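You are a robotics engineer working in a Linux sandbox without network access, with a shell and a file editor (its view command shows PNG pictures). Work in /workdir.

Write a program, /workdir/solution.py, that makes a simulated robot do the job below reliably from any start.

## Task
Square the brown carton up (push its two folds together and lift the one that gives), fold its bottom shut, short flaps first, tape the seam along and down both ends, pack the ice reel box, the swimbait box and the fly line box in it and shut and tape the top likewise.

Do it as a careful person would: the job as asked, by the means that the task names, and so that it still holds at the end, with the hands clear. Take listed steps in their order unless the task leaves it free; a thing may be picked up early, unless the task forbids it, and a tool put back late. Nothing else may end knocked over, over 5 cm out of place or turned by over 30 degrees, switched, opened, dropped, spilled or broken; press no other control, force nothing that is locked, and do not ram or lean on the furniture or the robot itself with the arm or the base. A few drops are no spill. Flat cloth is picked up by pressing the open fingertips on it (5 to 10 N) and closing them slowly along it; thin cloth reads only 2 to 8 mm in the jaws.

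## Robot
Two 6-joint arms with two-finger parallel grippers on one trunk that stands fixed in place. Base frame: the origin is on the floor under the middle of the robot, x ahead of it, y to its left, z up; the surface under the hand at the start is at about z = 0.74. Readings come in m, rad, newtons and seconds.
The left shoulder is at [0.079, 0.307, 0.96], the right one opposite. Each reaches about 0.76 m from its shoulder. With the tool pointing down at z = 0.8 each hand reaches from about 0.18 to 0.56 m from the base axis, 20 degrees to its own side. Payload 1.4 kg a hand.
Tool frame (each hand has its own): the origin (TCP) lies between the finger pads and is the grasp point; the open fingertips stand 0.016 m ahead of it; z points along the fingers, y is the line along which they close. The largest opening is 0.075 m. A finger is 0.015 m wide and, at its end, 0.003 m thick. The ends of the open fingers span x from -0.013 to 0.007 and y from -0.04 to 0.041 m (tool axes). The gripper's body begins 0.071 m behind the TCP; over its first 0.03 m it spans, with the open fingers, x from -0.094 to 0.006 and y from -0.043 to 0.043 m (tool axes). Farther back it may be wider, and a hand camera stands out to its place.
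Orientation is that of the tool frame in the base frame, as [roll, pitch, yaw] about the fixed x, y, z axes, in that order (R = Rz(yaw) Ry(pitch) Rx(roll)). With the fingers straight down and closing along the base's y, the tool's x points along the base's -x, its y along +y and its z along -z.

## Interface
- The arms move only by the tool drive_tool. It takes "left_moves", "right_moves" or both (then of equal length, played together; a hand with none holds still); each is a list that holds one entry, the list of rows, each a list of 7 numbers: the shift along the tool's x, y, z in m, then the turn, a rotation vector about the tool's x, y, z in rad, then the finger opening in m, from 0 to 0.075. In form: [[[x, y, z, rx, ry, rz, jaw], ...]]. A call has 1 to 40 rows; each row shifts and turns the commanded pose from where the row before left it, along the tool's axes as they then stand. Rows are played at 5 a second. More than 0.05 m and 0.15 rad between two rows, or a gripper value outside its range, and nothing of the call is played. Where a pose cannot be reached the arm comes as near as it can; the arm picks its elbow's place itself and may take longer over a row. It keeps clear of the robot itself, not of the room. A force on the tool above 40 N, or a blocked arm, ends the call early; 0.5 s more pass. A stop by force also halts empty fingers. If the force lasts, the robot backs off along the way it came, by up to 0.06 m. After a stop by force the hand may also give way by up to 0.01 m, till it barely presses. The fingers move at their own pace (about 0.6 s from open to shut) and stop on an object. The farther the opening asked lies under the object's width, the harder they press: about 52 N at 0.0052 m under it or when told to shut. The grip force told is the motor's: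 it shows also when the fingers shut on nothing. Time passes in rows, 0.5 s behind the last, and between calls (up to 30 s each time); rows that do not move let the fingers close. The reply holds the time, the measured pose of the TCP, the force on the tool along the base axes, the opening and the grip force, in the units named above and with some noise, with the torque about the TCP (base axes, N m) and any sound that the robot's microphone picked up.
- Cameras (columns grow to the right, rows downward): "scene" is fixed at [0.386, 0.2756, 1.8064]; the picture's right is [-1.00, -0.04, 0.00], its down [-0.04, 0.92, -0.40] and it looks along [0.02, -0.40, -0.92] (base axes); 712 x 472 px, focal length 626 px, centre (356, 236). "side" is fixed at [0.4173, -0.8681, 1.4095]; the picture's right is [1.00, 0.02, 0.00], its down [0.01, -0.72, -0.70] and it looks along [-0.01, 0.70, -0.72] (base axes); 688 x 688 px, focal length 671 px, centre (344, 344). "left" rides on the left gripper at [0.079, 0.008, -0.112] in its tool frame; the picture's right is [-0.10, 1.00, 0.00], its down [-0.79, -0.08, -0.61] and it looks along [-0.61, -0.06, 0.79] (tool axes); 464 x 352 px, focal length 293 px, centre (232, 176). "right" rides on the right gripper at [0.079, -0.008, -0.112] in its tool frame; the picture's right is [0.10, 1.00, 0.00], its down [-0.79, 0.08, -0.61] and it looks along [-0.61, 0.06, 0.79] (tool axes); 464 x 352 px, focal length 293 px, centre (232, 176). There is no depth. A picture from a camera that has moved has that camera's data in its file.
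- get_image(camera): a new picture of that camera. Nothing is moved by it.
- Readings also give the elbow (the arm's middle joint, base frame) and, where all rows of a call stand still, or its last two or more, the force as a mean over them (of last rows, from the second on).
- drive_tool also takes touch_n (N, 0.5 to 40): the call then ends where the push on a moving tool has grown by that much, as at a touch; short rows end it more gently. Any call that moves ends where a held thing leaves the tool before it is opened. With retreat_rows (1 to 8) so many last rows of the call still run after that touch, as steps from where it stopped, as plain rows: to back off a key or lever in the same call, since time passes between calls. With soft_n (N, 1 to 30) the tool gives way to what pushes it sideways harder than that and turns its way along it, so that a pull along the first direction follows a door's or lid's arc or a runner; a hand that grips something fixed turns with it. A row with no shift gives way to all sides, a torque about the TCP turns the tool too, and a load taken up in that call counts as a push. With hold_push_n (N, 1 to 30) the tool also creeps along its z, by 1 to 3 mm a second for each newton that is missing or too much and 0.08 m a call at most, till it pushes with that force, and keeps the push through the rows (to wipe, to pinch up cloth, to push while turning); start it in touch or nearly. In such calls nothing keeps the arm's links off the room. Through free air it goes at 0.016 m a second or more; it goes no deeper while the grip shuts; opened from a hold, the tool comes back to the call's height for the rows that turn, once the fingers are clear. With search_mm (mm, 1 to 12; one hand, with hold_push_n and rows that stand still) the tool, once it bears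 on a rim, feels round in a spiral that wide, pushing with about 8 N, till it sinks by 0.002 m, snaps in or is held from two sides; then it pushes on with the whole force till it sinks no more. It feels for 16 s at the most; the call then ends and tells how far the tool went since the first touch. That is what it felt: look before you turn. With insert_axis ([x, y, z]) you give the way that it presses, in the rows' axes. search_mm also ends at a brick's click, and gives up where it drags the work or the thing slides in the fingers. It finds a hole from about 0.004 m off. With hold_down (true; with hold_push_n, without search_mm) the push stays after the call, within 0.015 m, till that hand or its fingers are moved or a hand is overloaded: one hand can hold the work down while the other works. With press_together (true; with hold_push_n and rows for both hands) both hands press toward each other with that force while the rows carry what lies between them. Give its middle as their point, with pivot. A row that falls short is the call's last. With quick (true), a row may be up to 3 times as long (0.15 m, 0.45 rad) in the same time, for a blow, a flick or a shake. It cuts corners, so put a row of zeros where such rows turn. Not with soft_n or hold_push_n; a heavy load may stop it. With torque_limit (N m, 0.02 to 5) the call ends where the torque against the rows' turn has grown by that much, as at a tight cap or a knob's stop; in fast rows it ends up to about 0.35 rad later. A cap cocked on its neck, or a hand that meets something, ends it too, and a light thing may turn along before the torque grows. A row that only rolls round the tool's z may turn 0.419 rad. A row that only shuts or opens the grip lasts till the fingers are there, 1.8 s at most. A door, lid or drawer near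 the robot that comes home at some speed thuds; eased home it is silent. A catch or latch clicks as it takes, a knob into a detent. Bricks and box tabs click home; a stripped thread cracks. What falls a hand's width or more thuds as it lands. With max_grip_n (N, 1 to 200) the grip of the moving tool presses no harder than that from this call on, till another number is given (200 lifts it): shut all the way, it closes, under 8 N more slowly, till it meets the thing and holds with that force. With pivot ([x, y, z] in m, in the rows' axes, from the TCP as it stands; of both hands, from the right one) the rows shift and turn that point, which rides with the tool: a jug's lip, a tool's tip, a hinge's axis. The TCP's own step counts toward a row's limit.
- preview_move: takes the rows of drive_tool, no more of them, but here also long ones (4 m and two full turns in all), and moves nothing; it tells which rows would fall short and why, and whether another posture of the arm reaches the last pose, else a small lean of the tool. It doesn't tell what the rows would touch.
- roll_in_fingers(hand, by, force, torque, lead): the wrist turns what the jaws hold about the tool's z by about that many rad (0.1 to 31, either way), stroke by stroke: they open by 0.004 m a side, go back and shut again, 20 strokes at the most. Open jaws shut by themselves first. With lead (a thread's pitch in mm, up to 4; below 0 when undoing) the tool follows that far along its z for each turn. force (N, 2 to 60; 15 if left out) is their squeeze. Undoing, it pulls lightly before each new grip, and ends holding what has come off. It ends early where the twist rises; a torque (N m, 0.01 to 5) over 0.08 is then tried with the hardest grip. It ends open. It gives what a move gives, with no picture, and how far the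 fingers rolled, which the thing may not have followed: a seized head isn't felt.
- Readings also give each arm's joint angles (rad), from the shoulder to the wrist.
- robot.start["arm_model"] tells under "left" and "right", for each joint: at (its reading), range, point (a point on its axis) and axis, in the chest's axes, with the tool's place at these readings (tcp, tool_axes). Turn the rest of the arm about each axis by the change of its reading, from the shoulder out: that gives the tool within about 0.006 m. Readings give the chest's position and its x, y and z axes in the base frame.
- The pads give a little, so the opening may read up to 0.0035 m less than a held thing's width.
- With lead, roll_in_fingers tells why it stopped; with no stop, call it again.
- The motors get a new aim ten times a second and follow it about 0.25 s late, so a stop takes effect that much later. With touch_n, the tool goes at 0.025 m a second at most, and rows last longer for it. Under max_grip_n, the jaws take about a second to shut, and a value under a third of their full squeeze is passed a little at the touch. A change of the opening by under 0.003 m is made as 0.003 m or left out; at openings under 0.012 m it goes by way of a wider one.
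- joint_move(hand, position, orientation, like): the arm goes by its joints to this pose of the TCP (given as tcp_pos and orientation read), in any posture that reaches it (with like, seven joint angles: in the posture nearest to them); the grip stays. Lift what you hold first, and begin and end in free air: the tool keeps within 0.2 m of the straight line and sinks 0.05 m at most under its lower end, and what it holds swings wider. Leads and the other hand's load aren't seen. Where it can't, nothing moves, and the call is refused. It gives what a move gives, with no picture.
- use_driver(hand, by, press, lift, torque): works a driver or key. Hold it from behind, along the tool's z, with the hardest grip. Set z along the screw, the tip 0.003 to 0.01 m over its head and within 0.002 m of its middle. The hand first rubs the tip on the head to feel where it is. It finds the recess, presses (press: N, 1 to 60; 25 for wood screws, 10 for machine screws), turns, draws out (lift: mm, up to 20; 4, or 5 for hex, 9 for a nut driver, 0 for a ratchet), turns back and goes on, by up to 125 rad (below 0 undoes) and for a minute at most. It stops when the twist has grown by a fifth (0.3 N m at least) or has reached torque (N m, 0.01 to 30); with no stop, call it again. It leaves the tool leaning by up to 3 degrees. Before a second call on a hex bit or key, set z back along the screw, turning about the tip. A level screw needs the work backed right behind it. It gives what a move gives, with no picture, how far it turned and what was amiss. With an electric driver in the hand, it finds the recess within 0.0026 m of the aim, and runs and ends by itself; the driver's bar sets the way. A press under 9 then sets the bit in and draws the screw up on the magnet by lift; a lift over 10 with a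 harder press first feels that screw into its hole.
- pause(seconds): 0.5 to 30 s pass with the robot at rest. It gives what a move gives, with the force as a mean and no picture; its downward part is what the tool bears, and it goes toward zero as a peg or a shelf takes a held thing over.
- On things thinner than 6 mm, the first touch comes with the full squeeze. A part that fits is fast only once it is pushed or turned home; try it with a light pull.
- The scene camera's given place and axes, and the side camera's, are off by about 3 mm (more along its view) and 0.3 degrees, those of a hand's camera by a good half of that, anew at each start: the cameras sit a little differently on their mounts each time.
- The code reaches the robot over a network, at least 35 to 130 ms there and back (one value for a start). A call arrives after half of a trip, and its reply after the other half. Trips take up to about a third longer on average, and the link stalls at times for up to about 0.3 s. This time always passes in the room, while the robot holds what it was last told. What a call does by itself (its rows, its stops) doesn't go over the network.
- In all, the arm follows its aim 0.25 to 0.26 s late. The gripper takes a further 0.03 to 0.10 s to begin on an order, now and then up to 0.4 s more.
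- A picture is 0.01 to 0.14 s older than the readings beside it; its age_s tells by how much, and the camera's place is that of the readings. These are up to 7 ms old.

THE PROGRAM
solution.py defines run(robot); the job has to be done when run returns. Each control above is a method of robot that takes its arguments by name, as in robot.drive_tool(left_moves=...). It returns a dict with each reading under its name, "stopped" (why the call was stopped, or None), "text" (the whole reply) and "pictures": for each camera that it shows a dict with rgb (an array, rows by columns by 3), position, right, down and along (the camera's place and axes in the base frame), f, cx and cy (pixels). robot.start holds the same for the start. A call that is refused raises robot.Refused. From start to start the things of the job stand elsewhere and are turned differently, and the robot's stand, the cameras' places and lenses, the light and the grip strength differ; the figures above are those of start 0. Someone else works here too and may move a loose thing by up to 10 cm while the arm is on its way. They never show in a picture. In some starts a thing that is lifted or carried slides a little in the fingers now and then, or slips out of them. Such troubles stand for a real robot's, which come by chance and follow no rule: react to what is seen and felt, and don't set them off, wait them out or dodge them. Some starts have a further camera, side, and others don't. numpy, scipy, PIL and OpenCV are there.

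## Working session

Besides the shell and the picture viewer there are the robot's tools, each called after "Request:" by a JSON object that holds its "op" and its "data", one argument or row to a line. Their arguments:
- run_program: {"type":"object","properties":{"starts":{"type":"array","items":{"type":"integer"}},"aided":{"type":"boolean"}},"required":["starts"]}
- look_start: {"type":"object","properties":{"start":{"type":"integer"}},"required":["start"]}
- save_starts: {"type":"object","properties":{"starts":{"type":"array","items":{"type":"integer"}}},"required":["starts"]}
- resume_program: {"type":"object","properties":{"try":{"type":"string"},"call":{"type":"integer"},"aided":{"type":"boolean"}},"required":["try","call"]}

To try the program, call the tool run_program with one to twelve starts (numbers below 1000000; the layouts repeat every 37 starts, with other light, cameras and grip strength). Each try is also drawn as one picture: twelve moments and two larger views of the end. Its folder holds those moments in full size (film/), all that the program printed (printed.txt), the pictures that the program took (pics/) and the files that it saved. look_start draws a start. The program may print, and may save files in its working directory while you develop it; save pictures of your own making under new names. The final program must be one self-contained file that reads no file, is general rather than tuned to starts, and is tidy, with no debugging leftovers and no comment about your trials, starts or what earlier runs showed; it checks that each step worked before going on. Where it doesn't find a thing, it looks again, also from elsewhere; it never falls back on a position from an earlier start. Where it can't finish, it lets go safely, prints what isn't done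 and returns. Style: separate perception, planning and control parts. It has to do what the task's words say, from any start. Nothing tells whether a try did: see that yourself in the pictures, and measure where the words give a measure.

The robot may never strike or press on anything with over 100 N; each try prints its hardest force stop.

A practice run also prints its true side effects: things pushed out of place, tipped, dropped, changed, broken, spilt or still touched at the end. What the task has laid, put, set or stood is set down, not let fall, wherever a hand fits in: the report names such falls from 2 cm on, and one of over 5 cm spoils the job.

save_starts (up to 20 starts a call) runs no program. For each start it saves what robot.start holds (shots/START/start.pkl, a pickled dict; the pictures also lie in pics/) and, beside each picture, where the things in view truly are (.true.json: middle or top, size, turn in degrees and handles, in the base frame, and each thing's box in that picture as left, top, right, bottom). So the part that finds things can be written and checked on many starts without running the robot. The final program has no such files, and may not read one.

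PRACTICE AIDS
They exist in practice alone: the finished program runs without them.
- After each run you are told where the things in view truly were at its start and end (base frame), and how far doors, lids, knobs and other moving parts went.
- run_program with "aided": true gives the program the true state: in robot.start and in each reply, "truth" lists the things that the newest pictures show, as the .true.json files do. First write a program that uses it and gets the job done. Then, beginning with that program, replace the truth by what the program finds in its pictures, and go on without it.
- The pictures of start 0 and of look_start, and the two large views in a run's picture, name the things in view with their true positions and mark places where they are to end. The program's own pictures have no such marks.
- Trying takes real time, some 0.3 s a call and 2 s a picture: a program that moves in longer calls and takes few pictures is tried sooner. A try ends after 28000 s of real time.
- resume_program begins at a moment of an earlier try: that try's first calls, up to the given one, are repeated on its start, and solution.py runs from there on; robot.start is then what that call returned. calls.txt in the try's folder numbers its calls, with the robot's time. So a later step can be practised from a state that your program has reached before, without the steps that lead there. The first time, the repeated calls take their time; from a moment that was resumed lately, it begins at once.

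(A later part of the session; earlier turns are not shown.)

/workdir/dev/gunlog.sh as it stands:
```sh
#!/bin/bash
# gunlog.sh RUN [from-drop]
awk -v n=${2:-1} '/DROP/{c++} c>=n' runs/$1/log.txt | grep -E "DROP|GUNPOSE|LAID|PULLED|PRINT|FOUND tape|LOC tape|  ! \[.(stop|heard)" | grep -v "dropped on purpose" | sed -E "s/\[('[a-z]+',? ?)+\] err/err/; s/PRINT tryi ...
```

```bash
cd /workdir && cat src/47_plan_gun.py
```

```text
# ----------------------------------------------------------------------------------------------
# Planning: taking the tape gun up and laying it down. It is the right hand's tool
# ----------------------------------------------------------------------------------------------

GUN_OPENING, GUN_HOVER = 0.055, 0.06


def gun_grip(camera, along, rake, depth=0.008):
    """Tool poses in the gun's frame that take the handle from the hub's side; camera is 1 where that is at the nose."""
    camera, along, depth = (np.asarray(values)[..., None] for values in (camera, along, depth))
    return pose(along * X + HANDLE[1] * Y - depth * Z, tool_axes(swung(-Z, X, rake), camera * swung(X, Z, rake)))


def gun_grips(gun):
    """All grips on the handle from above that keep off the roll and the plate, and how much speaks against each."""
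    over = quarters_over(gun.frame)
    camera, along, rake, depth = grid(vec(-1, 1), vec(-0.115, -0.09, -0.075, -0.045), np.arange(-40, 41, 10) * DEG,
                                      vec(0.008, 0) if over else vec(0.008))
    grips = turned(gun_grip(camera, along, rake, depth), -over * SHUT * X, HANDLE)
    hand = moved_balls(grips, np.vstack([both_fingers(GUN_OPENING), PALM_BALLS]))
    room = clearance(hand, gun.solids + moved(pose(), gun.screens[:1] if over else [], 0.003))
    costs = np.abs(along + 0.045) + 0.05 * np.abs(rake) + 10 * np.maximum(0.008 - room, 0) + 3 * (0.008 - depth)
    return grips[room > 0.002], costs[room > 0.002]


def backed_off(grips):
    """These grips, drawn back square to the handle till the fingers are clear of it."""
    return shifted(grips, -GUN_HOVER * unit(grips[..., :3, 2] * (0, 1, 1)))


def gun_worth(scene, frames, grips):
    """The worth of taking or leaving the gun at these poses with these grips."""
    tools, hovers = ((frames @ poses).reshape(-1, 4, 4) for poses in (grips, backed_off(grips)))
    score = worth("right", [tools, hovers], GUN_OPENING, scene.blocks(GUN))
    score[clearance(arm_balls("right", tools, GUN_OPENING), [TABLE_BLOCK]) < -0.001] = 0
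    return score.reshape((frames @ grips).shape[:-2])


def gun_spots(scene, frames, room):
    """Those poses at which the gun lies on the table and clear of other things."""
    balls = moved_balls(frames, scene.things[GUN].load(pose()))
    free = clearance(balls, scene.blocks(GUN) + TRUNK) > room
    return frames[free & (scene.inland(apply(frames, [ROLL, ROLLER])).min(axis=1) > 0.01)]


def drag_on_gun(scene, hand, start, way, blocks=()):
    """The worth of pressing the fingertips on a spot of the gun and drawing them along a way, and that stroke."""
    axes, spots = attitudes(range(0, 61, 10), 20), start + np.linspace(0, 1, 4)[:, None] * way
    score = worth(hand, [placed(TIP, axes, spot) for spot in (start + 0.03 * Z, *spots)], 0,
                  [*scene.blocks(GUN), *blocks, TABLE_BLOCK])
    score -= 0.5 * np.maximum(np.abs(axes[:, 2, 0]) - 0.45, 0)
    return min(score.max(), 0.2), pressed_along(hand, axes[best(score, "reach the " + GUN)], spots, 10)


def plan_drag(scene):
    """A stroke that draws a gun beyond a grip's reach toward where it is handy; and its pose then."""
    gun = scene.things[GUN]
    top = apply(gun.frame, ROLL) * (1, 1, 2) - TABLE * Z
    length, turn = grid(vec(0.05, 0.08, 0.12), np.arange(0, 360, 15) * DEG)
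    ways = length[:, None] * swung(X, Y, turn)
    gains = slide_gains(scene, GUN, ways)

    def drag(choice):
        hand, k = choice
        score, stroke = drag_on_gun(scene, hand, top, ways[k])
        return score + 4 * gains[k], stroke, shifted(gun.frame, ways[k])

    return best_plan(drag, itertools.product(HANDS, np.argsort(-gains)[:6]))[1:]


def plan_topple(scene):
    """The worth of tipping a gun that stands on edge onto its plate, the stroke on its roll, and its pose then."""
    gun = scene.things[GUN]
    middle, hub = apply(gun.frame, ROLL), gun.frame[:3, 2]
    foot = middle * (1, 1, 0) + TABLE * Z - GUN_WIDTH / 2 * hub
    goal, = some(gun_spots(scene, turned(gun.frame, SHUT * cross(hub, Z), foot)[None], 0.003), "to tip the " + GUN)
    start = middle + ROLL_RADIUS * Z - 0.008 * hub
    return *best_plan(lambda hand: drag_on_gun(scene, hand, start, -0.065 * hub, gun.blocks()[:1]), HANDS), goal


def gun_stands(scene, home, grip):
    """Poses beside the work from which the gun can be taken with this grip, the best first."""
    spots = spots_in((0.27, 0.56), (-0.62, -0.39), 0.025)
    frames = gun_spots(scene, scattered(home, spots, np.arange(0, 101, 12) * DEG), 0.03)
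    distance, angle = gap(frames, home)
    score = gun_worth(scene, frames, grip)
    rating = np.minimum(score, 0.22) - 0.3 * distance - 0.03 * angle - np.maximum(frames[:, 1, 3] + 0.46, 0)
    order = np.argsort(-rating)
    return some(frames[order[score[order] > 2 * LEAST][:60]], "to lay the " + GUN)


def open_spots(scene, axes, turns):
    """Poses with free table all round for a gun with these axes, turned by these angles; those most inland first."""
    spots = spots_in((0.3, 0.58), (-0.6, -0.3), 0.04)
    frames = gun_spots(scene, scattered(scene.things[GUN].resting(pose(axes=axes)), spots, turns * DEG), 0.04)
    frames = frames[scene.inland(apply(frames, HANDLE - 0.06 * X)) > 0.015]
    return some(frames[np.argsort(-scene.inland(frames[:, :3, 3]))], "to lay the " + GUN)


def righting_poses(scene):
    """Poses in which a gun that has fallen on its edge or hub tips a quarter turn toward lying hub up, when let go.

    On its edge, it is left with its handle toward the robot, in reach for the next quarter turn.
    """
    over = quarters_over(scene.things[GUN].frame)
    if abs(over) == 2:
        return open_spots(scene, rot(-104 * DEG * X) @ rot(-12 * DEG * Z), np.arange(-90, 1, 15))
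    return open_spots(scene, rot(over * 20 * DEG * X), np.arange(0, 360, 30))


def plan_gun_shift(scene, goals):
    """A grip with which the gun can be taken where it is and laid down at one of the goals; and that goal."""
    grips, costs = gun_grips(scene.things[GUN])
    score = np.minimum(gun_worth(scene, scene.things[GUN].frame, grips), gun_worth(scene, goals[:, None], grips))
    rating = 1 + np.minimum(score, 0.2) - costs - np.linspace(0, 0.07, len(goals))[:, None]
    goal, grip = best(some(np.where(score > LEAST, rating, 0), "to lay the " + GUN), "move the " + GUN)
    return grips[grip], goals[goal]


def plan_righting(scene):
    """A grip and a goal that right a fallen gun by a quarter turn, or else lay it where that can be done next."""
    gun, goals = scene.things[GUN], righting_poses(scene)
    with contextlib.suppress(NoWay):
        return plan_gun_shift(scene, goals)
    grips = gun_grips(gun)[0]
    grips = some(grips[gun_worth(scene, goals[:, None], grips).max(axis=0) > 1.5 * LEAST], "to right the " + GUN)
    stands = open_spots(scene, gun.frame[:3, :3], np.arange(0, 360, 30))
    return plan_gun_shift(scene, stands[gun_worth(scene, stands[:, None], grips).max(axis=1) > 3 * LEAST])
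```

```bash
cd /workdir && cat src/70_job.py
```

```text
# ----------------------------------------------------------------------------------------------
# Control: the job, step by step
# ----------------------------------------------------------------------------------------------

class Job:
    def __init__(self, robot):
        self.scene = Scene()
        self.rig = Rig(robot, self.scene)
        self.lookout = Lookout(self.rig)
        self.squaring_place = self.squaring_worth = self.gun_home = self.taken_from = None
        self.gun_taken = self.taped = self.flap_doubted = False
        self.packed = {}

    def steps(self):
        return [("finding the things", self.survey),
                ("making room", self.make_room),
                ("laying the carton straight", self.lay_straight),
                ("squaring the carton up", self.square_up),
                ("standing the carton bottom up", self.stand_up),
                ("folding the bottom's short flaps", self.shut_shorts),
                ("folding the bottom's long flaps", self.shut_longs),
                ("taping the bottom", self.seal),
                ("turning the carton over", self.turn_over),
                *[("packing the " + name, functools.partial(self.pack, name)) for name in PACKING],
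                ("folding the top's short flaps", self.shut_shorts),
                ("folding the top's long flaps", self.shut_longs),
                ("taping the top", self.seal),
                ("putting the tape gun back", self.return_gun)]

    def achieve(self, done, act, attempts=4):
        """Act until a check is passed; after a mishap, back out and take stock before going on."""
        tried = 0
        while tried < attempts:
            try:
                if done():
                    return
                act()
                tried += 1
            except Mishap as mishap:
                print("trying again:", mishap)
                self.recover(closely=tried > 0 or not isinstance(mishap, Moved))
                tried += 0.5 if isinstance(mishap, Moved) else 1
        if not done():
            raise Stuck("too many attempts have failed")

    def clear_hands(self):
        """Back out of the work, lay down what is held and draw the arms back."""
        rig = self.rig
        for attempt in range(4):
            with contextlib.suppress(Mishap):
                rig.withdraw()
                if attempt % 2:
                    rig.rest(*set(HANDS) - set(rig.held))
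                for hand, (name, _) in list(rig.held.items()):
                    if name == GUN:
                        self.lay_gun(self.taken_from)
                    else:
                        self.set_down(hand, self.taken_from, leeway=0.01 + 0.01 * attempt)
                return rig.rest(*HANDS)
        if rig.held:
            raise Stuck("a hand cannot lay down what it holds")

    def let_go(self):
        """End with empty hands; what cannot be laid at its place is lowered onto whatever lies under it."""
        rig = self.rig
        with contextlib.suppress(Stuck):
            return self.clear_hands()
        for hand in list(rig.held):
            with contextlib.suppress(Mishap):
                tool = rig.at(hand)
                rig.follow({hand: [shifted(tool, (TABLE - tool[2, 3]) * Z)]}, 0.03, touch_n=10)
            rig.release(hand)
            rig.set_fingers(hand, OPEN)
        with contextlib.suppress(Stuck):
            self.clear_hands()

    def recover(self, closely):
        self.clear_hands()
        views, fallen = self.lookout.views(), self.rig.fallen
        with contextlib.suppress(Mishap):
            self.lookout.relocate_carton(views, closely)
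            views += self.lookout.look_over_boxes() if closely else []
            for name in [GUN, *ITEMS]:
                if name in fallen and name in ITEMS and self.lookout.sees_inside("left", name):
                    self.note_packed(name)
                elif name in fallen:
                    self.lookout.find_anew(name, views)
                    self.lookout.inspect_anew(name)
                elif name in self.scene.things:
                    self.lookout.locate(name, views)

    def approach(self, name, goals, opening=None):
        """Bring hands to poses near a thing and look again. Gives the small shift that the new look asks for."""
        before = self.scene.things[name].frame
        for hand, goal in goals.items():
            self.rig.travel(hand, goal, opening[hand] if isinstance(opening, dict) else opening)
        views = self.lookout.views(*goals)
        now = self.lookout.locate(name, views).frame
        if name in ITEMS:
            self.lookout.check_boxes(views, but=name)
        distance, angle = gap(before, now)
        if distance > 0.015 or angle > 6 * DEG:
            raise Moved(f"the {name} is not where it was")
        return now @ inverse(before)

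    def survey(self):
        self.lookout.survey()
        self.gun_home = self.scene.things[GUN].frame

    # Boxes

    def take(self, name, hand, grip):
        rig, box = self.rig, self.scene.things[name]
        tool = self.approach(name, {hand: shifted(box.frame @ grip, HOVER * Z)}, OPEN) @ box.frame @ grip
        rig.follow({hand: [shifted(tool, 0.03 * Z), tool]}, 0.08)
        rig.set_fingers(hand, 0, force=12, rows=6)
        if abs(rig.gap(hand) - width_in(box, grip) + 0.002) > 0.006:
            rig.set_fingers(hand, OPEN)
            raise Mishap(f"the grip has missed the {name}")
        self.taken_from = rig.hold(hand, name, grip, tool)
        rig.follow({hand: [shifted(tool, 0.025 * Z)]}, 0.08)

    def transfer(self, name, goals):
        try:
            hand, grip, goal = plan_transfer(self.scene, name, goals)
        except Mishap:
            return self.push(name, *plan_hook(self.scene, name))
        self.take(name, hand, grip)
        self.set_down(hand, goal)

    def set_down(self, hand, goal, leeway=0.008):
        rig, (name, grip) = self.rig, self.rig.held[hand]
        goal = free_spot(self.scene, name, hand, grip, goal)
        rig.travel(hand, shifted(goal @ grip, HOVER * Z))
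        self.lookout.check_boxes(self.lookout.views(hand), but=name)
        rig.lower(hand, [shifted(goal @ grip, -0.001 * Z)], leeway)
        rig.release(hand)
        rig.set_fingers(hand, OPEN)
        self.scene.put(at(self.scene.things[name], goal))
        rig.follow({hand: [shifted(goal @ grip, HOVER * Z)]})
        self.lookout.locate(name, self.lookout.views(hand))

    def push(self, name, stroke, goal):
        """Move a thing toward a pose without gripping it; the gun may roll over on the way."""
        shift = self.approach(name, {stroke.hand: stroke.tools[0]}, 0)
        self.rig.play(stroke.moved(shift), speed=0.05)
        self.scene.put(at(self.scene.things[name], shift @ goal))
        if name == GUN:
            return self.lookout.inspect_anew(name)
        self.lookout.inspect(name, [stroke.hand])

    def make_room(self):
        self.squaring_place, self.squaring_worth = plan_squaring_place(self.scene.without(*ITEMS))
        self.clear_way(0.012)

    def boxes_left_first(self):
        return sorted(set(ITEMS) & set(self.scene.things), key=lambda name: -self.scene.things[name].frame[1, 3])

    def clear_way(self, leeway=0.025):
        """Set aside any box that lies where the carton is to go; someone may have moved one there."""
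        scene, views = self.scene, self.lookout.views()
        for name in [GUN, *self.boxes_left_first()]:
            self.lookout.locate(name, views)
        needed = needed_room(scene, self.squaring_place)
        for name in self.boxes_left_first():
            self.achieve(lambda: intrusion(scene.things[name], needed) < leeway,
                         lambda: self.transfer(name, parking_spots(scene, name, needed)))

    def gather_boxes(self):
        """Bring the boxes into easy reach, as far as can be, while the carton does not stand before them."""
        scene, needed = self.scene, needed_room(self.scene, self.squaring_place)
        self.clear_way()
        for name in self.boxes_left_first():
            with contextlib.suppress(Stuck):
                self.achieve(lambda: is_handy(scene, name),
                             lambda: self.transfer(name, handy_spots(scene, name, needed)), attempts=6)
        self.clear_way()

    # The flat carton

    def lay_straight(self):
        def lies_straight():
            place, enough = self.scene.carton.place(), min(0.15, 0.7 * self.squaring_worth)
            distance, angle = gap(place, self.squaring_place)
            return (distance < 0.012 and angle < 3 * DEG or squaring_worths(self.scene, place[None])[0] > enough
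                    and stand_up_worth(self.scene, place) > enough)

        self.achieve(lies_straight, lambda: self.slide(lying(self.squaring_place, FLAT)), attempts=7)

    def slide(self, goal):
        strokes, reached = plan_slide(self.scene, goal)
        shift = self.approach(CARTON, {stroke.hand: stroke.tools[0] for stroke in strokes}, 0)
        self.rig.play(*[stroke.moved(shift) for stroke in strokes], speed=0.06)
        self.scene.put(at(self.scene.carton, shift @ reached))
        self.lookout.locate(CARTON, self.lookout.views(*HANDS))

    def square_up(self):
        self.clear_way()
        self.achieve(lambda: abs(self.scene.carton.lean) < 20 * DEG, self.square, attempts=5)

    def square(self):
        if self.scene.carton.is_flat():
            self.lay_straight()
        rig, carton = self.rig, self.scene.carton
        squaring = Squaring(carton.place(), carton.lean + SHUT)
        self.approach(CARTON, squaring.beside(0.035), {"left": 0, "right": OPEN})
        squaring.place = self.scene.carton.place()
        rig.follow({hand: [squaring.beside(0.015)[hand], tool] for hand, tool in squaring.beside(-0.006).items()}, 0.05)
        squaring.levels = {hand: np.clip(apply(rig.at(hand), point)[2] - TABLE, -0.006, 0.004)
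                           for hand, point in (("left", TIP), ("right", PAD_EDGE))}
        rig.play(*squaring.lift(), speed=0.05)
        rig.follow({"right": [squaring.steady()]}, 0.04)
        rig.follow({"left": [squaring.prop(0.014, 0.01), squaring.prop(0.13, 0.13)]})
        rig.follow({"right": squaring.overbend()}, 0.04)
        rig.pause(8)
        rig.follow({"right": squaring.release()}, 0.06)
        squared, *others = opening_stages(squaring.place)
        self.scene.put(squared)
        self.lookout.inspect(CARTON, HANDS, *others)

    # Moving the carton

    def stand_up(self):
        self.clear_way()
        self.achieve(lambda: self.scene.carton.stands(), lambda: self.tip(taping_places(self.scene)), attempts=6)

    def turn_over(self):
        self.gather_boxes()
        self.scene.put(self.scene.carton.folded(range(4), SHUT).other_end())
        self.taped = False
        self.achieve(lambda: self.scene.carton.stands(), lambda: self.tip(packing_places(self.scene)), attempts=8)

    def tip(self, places):
        """Take the carton a quarter turn nearer to standing at one of these places, from where that can be done."""
        scene = self.scene
        if scene.carton.frame[2, 2] < -0.7:
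            return self.squeeze_carry(*self.plan_at(rolling_places(scene), plan_lay_down, 0.025, 8 * DEG))
        if planned_worth(plan_stand_up, scene, places) < 2 * LEAST:
            with contextlib.suppress(NoWay):
                if scene.carton.lower.min() > FOLDED:
                    self.bring_to(lying_places(scene), 0.01, 4 * DEG)
                else:
                    self.squeeze_carry(*plan_lay_down(scene)[1:])
        self.pinch_carry(*plan_stand_up(scene, places)[1:])

    def clasp(self, clasp, shift):
        self.rig.follow({clasp.hand: shift @ clasp.tools}, 0.06)
        self.rig.set_fingers(clasp.hand, clasp.shut, clasp.force, rows=5)
        if self.rig.gap(clasp.hand) < BOARD / 3:
            raise Mishap("the grip has missed the flap")

    def unclasp(self, clasp):
        self.rig.set_fingers(clasp.hand, min(max(clasp.opening, self.rig.gap(clasp.hand) + 0.02), OPEN), rows=3)

    def pinch_carry(self, hand, grip, hover, way):
        rig, carton = self.rig, self.scene.carton
        rig.make_way(hand, way @ grip)
        clasp = Clasp(hand, [carton.frame @ hover, carton.frame @ grip])
        self.clasp(clasp, self.approach(CARTON, {hand: clasp.tools[0]}, clasp.opening))
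        rig.follow({hand: way[:-1] @ grip}, 0.08, 0.45)
        rig.follow({hand: way[-1:] @ grip}, 0.04)
        self.unclasp(clasp)
        pinched = np.argmin([board.distance(apply(grip, TIP)) for board in carton.solids[1::3]])
        carried = at(carton, way[-1])
        self.scene.put(carried if carton.stands() else carried.squared(pinched))
        rig.follow({hand: [way[-1] @ hover]})
        self.lookout.inspect(CARTON, None, carried)

    def bring_to(self, places, distance=0.018, angle=6 * DEG):
        """Slide the standing carton to one of the first of these poses: by a free flap, or else by two walls."""
        scene, goals = self.scene, self.scene.carton.resting(places[:12])

        def is_there():
            scene.put(scene.carton.like(goals[0]))
            distances, angles = gap(scene.carton.frame, goals)
            return np.any((distances < distance) & (angles < angle))

        def slide():
            try:
                plan = plan_pinch(scene, goals)[1:]
            except Mishap:
                return self.slide(goals[0])
            self.pinch_carry(*plan)

        with contextlib.suppress(Stuck):
            self.achieve(is_there, slide, attempts=3)

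    def plan_at(self, places, planner, *tolerances):
        """Plan work on the carton at the first of some places; if the arms are cramped there, at the best other."""
        self.bring_to(places, *tolerances)
        if planned_worth(planner, self.scene) < 2.5 * LEAST:
            self.bring_to(best_place(self.scene, places, planner)[None], 0.008, 3 * DEG)
        return planner(self.scene)[1:]

    def squeeze_carry(self, strokes, goal):
        shift = self.approach(CARTON, {stroke.hand: stroke.tools[0] for stroke in strokes}, OPEN)
        self.rig.play(*[stroke.moved(shift) for stroke in strokes], speed=0.05, spin=0.3)
        unmoved = self.scene.carton
        self.scene.put(at(unmoved, shift @ goal))
        self.lookout.inspect(CARTON, HANDS, unmoved)

    # Flaps

    def shut_shorts(self):
        self.achieve(lambda: not self.raised(SHORTS, CREASED), lambda: self.shut_short(self.raised(SHORTS, CREASED)[0]),
                     attempts=8)

    def shut_longs(self):
        self.achieve(lambda: not self.raised(LONGS, BENT), lambda: self.shut_long(self.raised(LONGS, BENT)[0]),
                     attempts=7)

    def raised(self, flaps, angle):
        """Those of the upper flaps that are folded by less than this angle."""
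        return [index for index in flaps if self.scene.carton.upper[index] < angle]

    def shut_short(self, index):
        def is_square():
            return abs(self.scene.carton.lean) < 4 * DEG + 0.2 * self.scene.carton.upper[:2].max()

        self.achieve(is_square, self.tuck)
        if self.raised([index], FOLDED):
            self.fold(index)
        if not self.raised([index], FOLDED):
            self.crease(index)

    def shut_long(self, index):
        """A long flap that does not go down has jammed on the short ones, which are then creased once more."""
        self.fold(index)
        if len(self.raised(LONGS, BENT)) == 2:
            for short in SHORTS:
                self.shut_short(short)

    def tuck(self):
        rig, (clasps, ways) = self.rig, self.plan_at(taping_places(self.scene), plan_tuck)
        shift = self.approach(CARTON, {clasp.hand: clasp.tools[0] for clasp in clasps}, PINCH_OPENING)
        for clasp in clasps:
            self.clasp(clasp, shift)
        rig.follow({hand: shift @ way[:-3] for hand, way in ways.items()}, 0.04, 0.3)
        rig.pause(4)
        rig.follow({hand: shift @ way[-3:-1] for hand, way in ways.items()}, 0.04, 0.3)
        for clasp in clasps:
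            self.unclasp(clasp)
        rig.follow({hand: shift @ way[-1:] for hand, way in ways.items()}, 0.06)
        self.scene.put(self.scene.carton.changed(lean=0.3 * self.scene.carton.lean))
        self.lookout.inspect_flaps(clasps[0].hand, [0], SPRINGS_TO * TUCK)

    def fold(self, index):
        strokes, comes, leaves = self.plan_at(taping_places(self.scene), functools.partial(plan_fold, index=index))
        shift, back = self.approach(CARTON, comes, 0), int(SPRINGS_TO * len(strokes[0].tools))
        self.rig.play(*[stroke.moved(shift) for stroke in strokes], speed=0.04, spin=0.4)
        self.rig.pause(4)
        self.rig.follow({stroke.hand: shift @ [*stroke.tools[:back - 1:-1], leaves[stroke.hand]]
                         for stroke in strokes}, 0.06)
        self.lookout.inspect_flaps(strokes[0].hand, [index], SPRINGS_TO * BENDS[index])

    def crease(self, index):
        """Folded card springs back, so a short flap is pinched far down against its wall for a while."""
        clasp, = self.plan_at(taping_places(self.scene), functools.partial(plan_straddle, index=index))
        shift = self.approach(CARTON, {clasp.hand: clasp.tools[0]}, clasp.opening)
        self.clasp(clasp, shift)
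        self.rig.pause(9)
        self.unclasp(clasp)
        self.rig.follow({clasp.hand: shift @ clasp.tools[::-1]}, 0.08)
        self.lookout.inspect_flaps(clasp.hand, [index], SHUT)

    # The tape gun

    def take_gun(self, grip):
        rig, gun = self.rig, self.scene.things[GUN]
        hover = gun.frame @ backed_off(grip)
        shift = self.approach(GUN, {"right": hover}, GUN_OPENING)
        tool = shift @ gun.frame @ grip
        rig.follow({"right": [between(shift @ hover, tool, 0.5), tool]}, 0.08, still=1)
        rig.set_fingers("right", 0, rows=5)
        if abs(rig.gap("right") - width_in(gun, grip)) > 0.004:
            rig.set_fingers("right", GUN_OPENING)
            raise Mishap("the grip has missed the " + GUN)
        self.taken_from = rig.hold("right", GUN, grip, tool)
        if not self.gun_taken:
            self.gun_home, self.gun_taken = self.taken_from, True
        rig.follow({"right": [tool, shifted(tool, 0.03 * Z)]}, 0.06)

    def lay_gun(self, goal):
        """A gun that is left to tip over would come to rest on the lower finger, so that sinks to the table first."""
        rig, (_, grip) = self.rig, self.rig.held["right"]
        tool, hover = goal @ grip, goal @ backed_off(grip)
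        tips = abs(tool[2, 1]) > 0.5
        opening = OPEN if tips and quarters_over(goal) else GUN_OPENING
        rig.travel("right", shifted(tool, 0.03 * Z))
        rig.follow({"right": [tool]}, 0.04)
        rig.release("right")
        rig.follow({"right": [tool]}, 0.04)
        rig.set_fingers("right", opening)
        self.scene.put(at(self.scene.things[GUN], goal))
        if not tips:
            rig.follow({"right": [hover]})
            return self.lookout.locate(GUN, self.lookout.views("right"))
        sunk = shifted(tool, -(clearance(arm_balls("right", tool, opening), [TABLE_BLOCK]) + 0.002) * Z)
        rig.follow({"right": [sunk]}, 0.03, still=2)
        rig.follow({"right": [shifted(sunk, (hover - tool)[:3, 3] * (1, 1, 0)), hover]}, 0.06)
        self.lookout.inspect_anew(GUN)

    def shift_gun(self, goals):
        """Lay the gun down at one of these poses; one that has fallen is first drawn into reach and righted."""
        scene, fallen_over = self.scene, quarters_over(self.scene.things[GUN].frame)
        if fallen_over % 2 and planned_worth(plan_topple, scene):
            return self.push(GUN, *plan_topple(scene)[1:])
        try:
            grip, goal = plan_righting(scene) if fallen_over else plan_gun_shift(scene, goals)
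        except NoWay:
            return self.push(GUN, *plan_drag(scene))
        self.take_gun(grip)
        self.lay_gun(goal)

    def fetch_gun(self, grip):
        """The grip for taping is mostly out of reach, so the gun is first laid down turned."""
        def is_ready():
            frame = self.scene.things[GUN].frame
            return not quarters_over(frame) and gun_worth(self.scene, frame, grip) > 2 * LEAST

        self.achieve(is_ready, lambda: self.shift_gun(gun_stands(self.scene, self.gun_home, grip)), attempts=10)
        self.take_gun(grip)

    def return_gun(self):
        def is_home():
            distance, angle = gap(self.scene.things[GUN].frame, self.gun_home)
            return distance < 0.03 and angle < 18 * DEG and GUN not in self.rig.fallen

        near_home = around(self.gun_home, 0.016, 12 * DEG)
        self.achieve(is_home, lambda: self.shift_gun(gun_spots(self.scene, near_home, 0.003)[::5]), attempts=10)
        self.rig.rest(*HANDS)

    # Taping

    def seal(self):
        self.achieve(lambda: self.taped and self.lookout.inspect_tape(), self.tape, attempts=9)

    def tape(self):
        self.shut_longs()
        rig, (taping,) = self.rig, self.plan_at(taping_places(self.scene), plan_taping)
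        self.fetch_gun(taping.grip)
        rig.travel("right", shifted(taping.stroke("start").tools[0], 0.04 * Z))
        taping = Taping(self.scene, [self.lookout.inspect_load("right", from_aside=True)])
        rig.follow({"right": taping.stroke("start").tools[:1]}, 0.06)
        self.begin_strip(taping)
        self.end_strip(taping)
        self.taped = True
        self.lay_gun(self.taken_from)

    def roll_on(self, *strokes, **manner):
        """Lay tape, which must be heard to come off the roll before it is heard to part. Gives how often it rips."""
        self.rig.heard.clear()
        self.rig.play(*strokes, **manner)
        sounds = [sound for sound in self.rig.heard if sound in ("rip", "snap")]
        if sounds[:1] != ["rip"]:
            raise Mishap("the tape has parted" if sounds else "the tape has not taken hold")
        return sounds.count("rip")

    def begin_strip(self, taping):
        """The left hand shuts the long flaps and holds them till the tape is up one end and over the corner.

        A flap that looks raised twice in a row is left to the closer inspection that follows the taping.
        """
        rig = self.rig
        self.approach(CARTON, {"left": taping.pressed(0, [OVER_FLAPS], [0]).tools[0]}, OPEN)
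        closing = (OPEN, 0.04, 0), (0.06, 0.028, 5), (0.04, 0.013, 10), (HOLD_OPENING, 0, HOLD_PUSHES[0])
        for opening, height, push in closing:
            rig.openings["left"], hold = opening, taping.pressed(0, [height], [push])
            rig.play(hold, speed=0.04, still=1)
        if taping.left_over_top(0, rig.at("left")) > 0.01:
            raise Mishap("the long flaps do not shut")
        self.flap_doubted = not self.lookout.sees_shut(self.lookout.views("left")) and not self.flap_doubted
        if self.flap_doubted:
            raise Mishap("a long flap has slipped past the fingers")
        self.scene.put(self.scene.carton.folded(range(4), SHUT))
        leaving = taping.pressed(0, [0, OVER_FLAPS], [0, 0])
        self.roll_on(*taping.backed("start", hold), speed=0.035, still=2)
        rig.play(*taping.backed("ease", hold), speed=0.035)
        self.lookout.glance(CARTON, self.lookout.views("left"))
        self.roll_on(taping.stroke("corner"), speed=0.035)
        rig.play(leaving, speed=0.08)
        self.lookout.glance(CARTON, self.lookout.views("left"))
        rig.rest("left")

    def end_strip(self, taping):
        rig = self.rig
        self.roll_on(taping.stroke("seam"), speed=0.04)
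        rig.travel("left", taping.pressed(1, [OVER_TOP], [0]).tools[0], HOLD_OPENING)
        self.lookout.glance(CARTON, self.lookout.views("left"))
        hold = taping.pressed(1, [0, 0], [0, HOLD_PUSHES[1]])
        rig.play(hold, speed=0.05)
        if self.roll_on(*taping.backed("end", hold), speed=0.03) < 2:
            rig.play(*taping.backed("again", hold), speed=0.03)
        rig.play(*taping.backed("cut", hold), speed=0.03, spin=0.25)
        rig.play(taping.pressed(1, [0, OVER_TOP], [0, 0]), speed=0.08)
        rig.rest("left")

    # Packing

    def pack(self, name):
        self.achieve(lambda: name in self.packed, lambda: self.put_in(name), attempts=6)

    def put_in(self, name):
        rig, scene = self.rig, self.scene
        level = FLOOR + (max(self.packed.values()) if len(self.packed) == 2 else 0)
        planner = functools.partial(plan_packing, name=name, level=level)
        try:
            hand, grip, way = self.plan_at(packing_places(scene), planner, 0.025, 10 * DEG)
        except NoWay:
            return self.fetch_box(name, packing_stands(scene, name, level))
        self.take(name, hand, grip)
        self.approach(CARTON, {hand: way[0] @ grip})
        grip = self.lookout.inspect_load(hand)
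        tools = plan_packing(scene, name, level, (hand, grip))[3] @ grip
        rig.travel(hand, tools[0])
        try:
            rig.follow({hand: tools[1:3]}, 0.06)
            rig.lower(hand, tools[3:])
            rig.release(hand)
            rig.set_fingers(hand, rig.gap(hand) + 0.008)
        finally:
            rig.follow({hand: [tool for tool in tools[::-1] if tool[2, 3] > rig.at(hand)[2, 3]] or tools[:1]}, 0.08)
        if not self.lookout.sees_inside(hand, name):
            rig.fallen.add(name)
            raise Mishap(f"the {name} is not in the carton")
        self.note_packed(name)

    def fetch_box(self, name, stands):
        """Take a box to one of these poses; to get at one that lies behind the carton, that is moved aside."""
        try:
            self.transfer(name, stands)
        except NoWay:
            self.bring_to(taping_places(self.scene))
            self.gather_boxes()

    def note_packed(self, name):
        box = self.scene.things.pop(name)
        self.rig.fallen.discard(name)
        self.packed[name] = 2 * box.solids[0].half[np.abs(box.frame[2, :3]).argmax()]


def run(robot):
    job = Job(robot)
    steps = job.steps()
    for index, (_, step) in enumerate(steps):
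        try:
            step()
        except Exception as trouble:
            print(f"Giving up: {trouble}. Not done:", ", ".join(name for name, _ in steps[index:]) + ".")
            return job.let_go()
    print("The carton is packed and taped shut.")
```

```bash
cd /workdir && for s in 312 316; do echo == $s; bash dev/gunlog.sh 109_start$s 1 170 | tail -32; done
```

```text
== 312
[523 819s] FOUND (0.741,-0.317,0.769,123) err[-5.4  0.6  0. ] -0.6d tilt0  over 0 pitch 0 [0.746, -0.318, 0.769] 124.0 0 [[0.812, -0.386, 0.769]] 
[527 828s] LOC (0.740,-0.316,0.769,124) err[-6.1  2.4  0. ] +0.4d tilt0 
[533 838s] FOUND (0.741,-0.317,0.769,123) err[-4.9  1.1  0. ] +0.1d tilt0  over 0 pitch 0 [0.746, -0.318, 0.769] 123.0 0 [[0.812, -0.387, 0.769]] 
[533 838s] PULLED right to (0.656,-0.402,0.769,123) 0
[538 844s] LOC (0.740,-0.317,0.769,124) err[-6.3  1.3  0. ] +1.1d tilt0 
[544 854s] FOUND (0.742,-0.316,0.769,122) err[-4.6  2.3  0. ] +0.0d tilt0  over 0 pitch 0 [0.747, -0.318, 0.769] 122.0 0 [[0.811, -0.388, 0.769]] 
[544 854s] PULLED right to (0.656,-0.402,0.769,123) 0
[549 860s] LOC (0.740,-0.318,0.769,123) err[-6.5  0.1  0. ] +1.1d tilt0 
[555 871s] FOUND (0.744,-0.316,0.769,122) err[-4.6  0.9  0. ] -0.2d tilt0  over 0 pitch 0 [0.749, -0.317, 0.769] 122.0 0 [[0.813, -0.387, 0.769]] 
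[555 871s] PULLED right to (0.658,-0.401,0.769,122) 0
[560 876s] LOC (0.742,-0.316,0.769,123) err[-6.6  1.2  0. ] +0.8d tilt0 
[566 886s] FOUND (0.743,-0.317,0.769,122) err[-5.1  0.8  0. ] +0.5d tilt0  over 0 pitch 0 [0.748, -0.318, 0.769] 122.0 0 [[0.813, -0.388, 0.769]] 
[566 886s] PULLED right to (0.660,-0.401,0.769,122) 0
[571 892s] LOC (0.742,-0.318,0.769,124) err[-6.4 -0.3  0. ] +1.6d tilt0 
[577 903s] FOUND (0.745,-0.317,0.769,122) err[-4.2  1.   0. ] -0.2d tilt0  over 0 pitch 0 [0.749, -0.318, 0.769] 122.0 0 [[0.813, -0.388, 0.769]] 
[577 903s] PULLED right to (0.658,-0.402,0.769,122) 0
[582 908s] LOC (0.743,-0.318,0.769,123) err[-6.3  0.   0. ] +1.0d tilt0 
[588 919s] FOUND (0.746,-0.317,0.769,122) err[-4.5  1.1  0. ] -0.5d tilt0  over 0 pitch 0 [0.75, -0.318, 0.769] 122.0 0 [[0.813, -0.389, 0.769]] 
[588 919s] PULLED right to (0.660,-0.402,0.769,122) 0
[593 925s] LOC (0.744,-0.318,0.769,123) err[-6.5 -0.4  0. ] +0.6d tilt0 
[598 934s] FOUND (0.746,-0.316,0.769,122) err[-3.7  2.5  0. ] -0.3d tilt0  over 0 pitch 0 [0.75, -0.319, 0.769] 122.0 0 [[0.814, -0.389, 0.769]] 
[598 934s] PULLED right to (0.661,-0.402,0.769,122) 0
[603 940s] LOC (0.745,-0.316,0.769,122) err[-4.9  2.6  0. ] +0.5d tilt0 
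[609 950s] FOUND (0.744,-0.318,0.769,122) err[-5.9  0.6  0. ] -0.1d tilt0  over 0 pitch 0 [0.75, -0.319, 0.769] 122.0 0 [[0.815, -0.389, 0.769]] 
[609 950s] PULLED right to (0.661,-0.401,0.769,122) 0
[614 956s] LOC (0.745,-0.318,0.769,122) err[-4.9  1.3  0. ] +0.5d tilt0 
[619 965s] FOUND (0.746,-0.317,0.769,121) err[-3.9  2.8  0. ] +0.4d tilt0  over 0 pitch 0 [0.75, -0.32, 0.769] 121.0 0 [[0.814, -0.391, 0.769]] 
[619 965s] PULLED right to (0.659,-0.403,0.769,122) 0
[623 970s] LOC (0.744,-0.319,0.769,122) err[-5.9  1.1  0. ] +1.5d tilt0 
[629 980s] FOUND (0.747,-0.317,0.769,122) err[-4.1  2.5  0. ] -0.5d tilt0  over 0 pitch 0 [0.751, -0.32, 0.769] 122.0 0 [[0.815, -0.39, 0.769]] 
[629 980s] PULLED right to (0.661,-0.402,0.769,121) 0
PRINT FAILED 7 taping the bottom Stuck('too many attempts have failed') achieve:2813<fetch_gun:3190<tape:3210<achieve:2806<seal:3205<run:3484
== 316
[320 547s] FOUND (0.713,-0.425,0.769,94) err[-3.6 -1.1  0. ] -1.3d tilt0  over 0 pitch 0 [0.717, -0.424, 0.769] 95.0 0 [[0.743, -0.516, 0.769]] 
[341 577s] LOC (0.712,-0.421,0.769,93) err[-4.8  2.8  0. ] -1.5d tilt0 
[346 588s] FOUND (0.714,-0.423,0.769,95) err[-2.4  1.7  0. ] -1.1d tilt0  over 0 pitch 0 [0.716, -0.425, 0.769] 96.0 0 [[0.743, -0.516, 0.769]] 
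[346 588s] PULLED right to (0.597,-0.456,0.769,94) 0
[350 593s] LOC (0.711,-0.424,0.769,94) err[-5.2  0.6  0. ] -2.3d tilt0 
[355 604s] FOUND (0.712,-0.424,0.769,95) err[-2.7  1.3  0. ] -0.8d tilt0  over 0 pitch 0 [0.715, -0.425, 0.769] 96.0 0 [[0.742, -0.516, 0.769]] 
[355 604s] PULLED right to (0.598,-0.454,0.769,95) 0
[359 609s] LOC (0.709,-0.425,0.769,94) err[-5.6  0.3  0. ] -2.1d tilt0 
[364 620s] FOUND (0.711,-0.424,0.769,96) err[-2.6  0.8  0. ] -0.4d tilt0  over 0 pitch 0 [0.714, -0.425, 0.769] 96.0 0 [[0.742, -0.516, 0.769]] 
[364 620s] PULLED right to (0.596,-0.455,0.769,95) 0
[368 626s] LOC (0.709,-0.425,0.769,94) err[-5.3 -0.5  0. ] -1.8d tilt0 
[373 636s] FOUND (0.708,-0.425,0.769,96) err[-2.6  1.3  0. ] -1.3d tilt0  over 0 pitch 0 [0.711, -0.426, 0.769] 97.0 0 [[0.739, -0.517, 0.769]] 
[373 636s] PULLED right to (0.596,-0.455,0.769,96) 0
[377 642s] LOC (0.706,-0.426,0.769,94) err[-4.7  0.2  0. ] -2.6d tilt0 
[382 652s] FOUND (0.705,-0.425,0.769,96) err[-1.9  2.   0. ] -0.6d tilt0  over 0 pitch 0 [0.707, -0.427, 0.769] 97.0 0 [[0.736, -0.517, 0.769]] 
[382 652s] PULLED right to (0.593,-0.456,0.769,96) 0
[386 658s] LOC (0.702,-0.427,0.769,95) err[-4.6 -0.   0. ] -2.1d tilt0 
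[391 668s] FOUND (0.706,-0.425,0.769,96) err[-2.2  1.7  0. ] -0.6d tilt0  over 0 pitch 0 [0.708, -0.427, 0.769] 97.0 0 [[0.737, -0.517, 0.769]] 
[391 668s] PULLED right to (0.589,-0.456,0.769,96) 0
[395 674s] LOC (0.703,-0.427,0.769,95) err[-5.  -0.1  0. ] -2.1d tilt0 
[400 684s] FOUND (0.706,-0.425,0.769,96) err[-2.8  1.8  0. ] -1.0d tilt0  over 0 pitch 0 [0.709, -0.427, 0.769] 97.0 0 [[0.737, -0.518, 0.769]] 
[400 684s] PULLED right to (0.590,-0.456,0.769,96) 0
[404 690s] LOC (0.703,-0.427,0.769,95) err[-5.6 -0.4  0. ] -2.4d tilt0 
[409 700s] FOUND (0.705,-0.426,0.769,96) err[-2.3  0.7  0. ] -0.7d tilt0  over 0 pitch 0 [0.707, -0.427, 0.769] 97.0 0 [[0.736, -0.518, 0.769]] 
[409 700s] PULLED right to (0.590,-0.456,0.769,96) 0
[413 706s] LOC (0.701,-0.428,0.769,95) err[-6.3 -0.9  0. ] -1.8d tilt0 
[418 716s] FOUND (0.705,-0.426,0.769,97) err[-2.4  1.4  0. ] -0.2d tilt0  over 0 pitch 0 [0.707, -0.427, 0.769] 97.0 0 [[0.736, -0.518, 0.769]] 
[418 716s] PULLED right to (0.589,-0.457,0.769,96) 0
[422 721s] LOC (0.701,-0.428,0.769,96) err[-6.2 -1.2  0. ] -1.3d tilt0 
[427 732s] FOUND (0.704,-0.426,0.769,97) err[-2.6  1.7  0. ] -0.4d tilt0  over 0 pitch 0 [0.707, -0.428, 0.769] 97.0 0 [[0.736, -0.518, 0.769]] 
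[427 732s] PULLED right to (0.589,-0.457,0.769,97) 0
PRINT FAILED 7 taping the bottom Stuck('too many attempts have failed') achieve:2813<fetch_gun:3190<tape:3210<achieve:2806<seal:3205<run:3484
```

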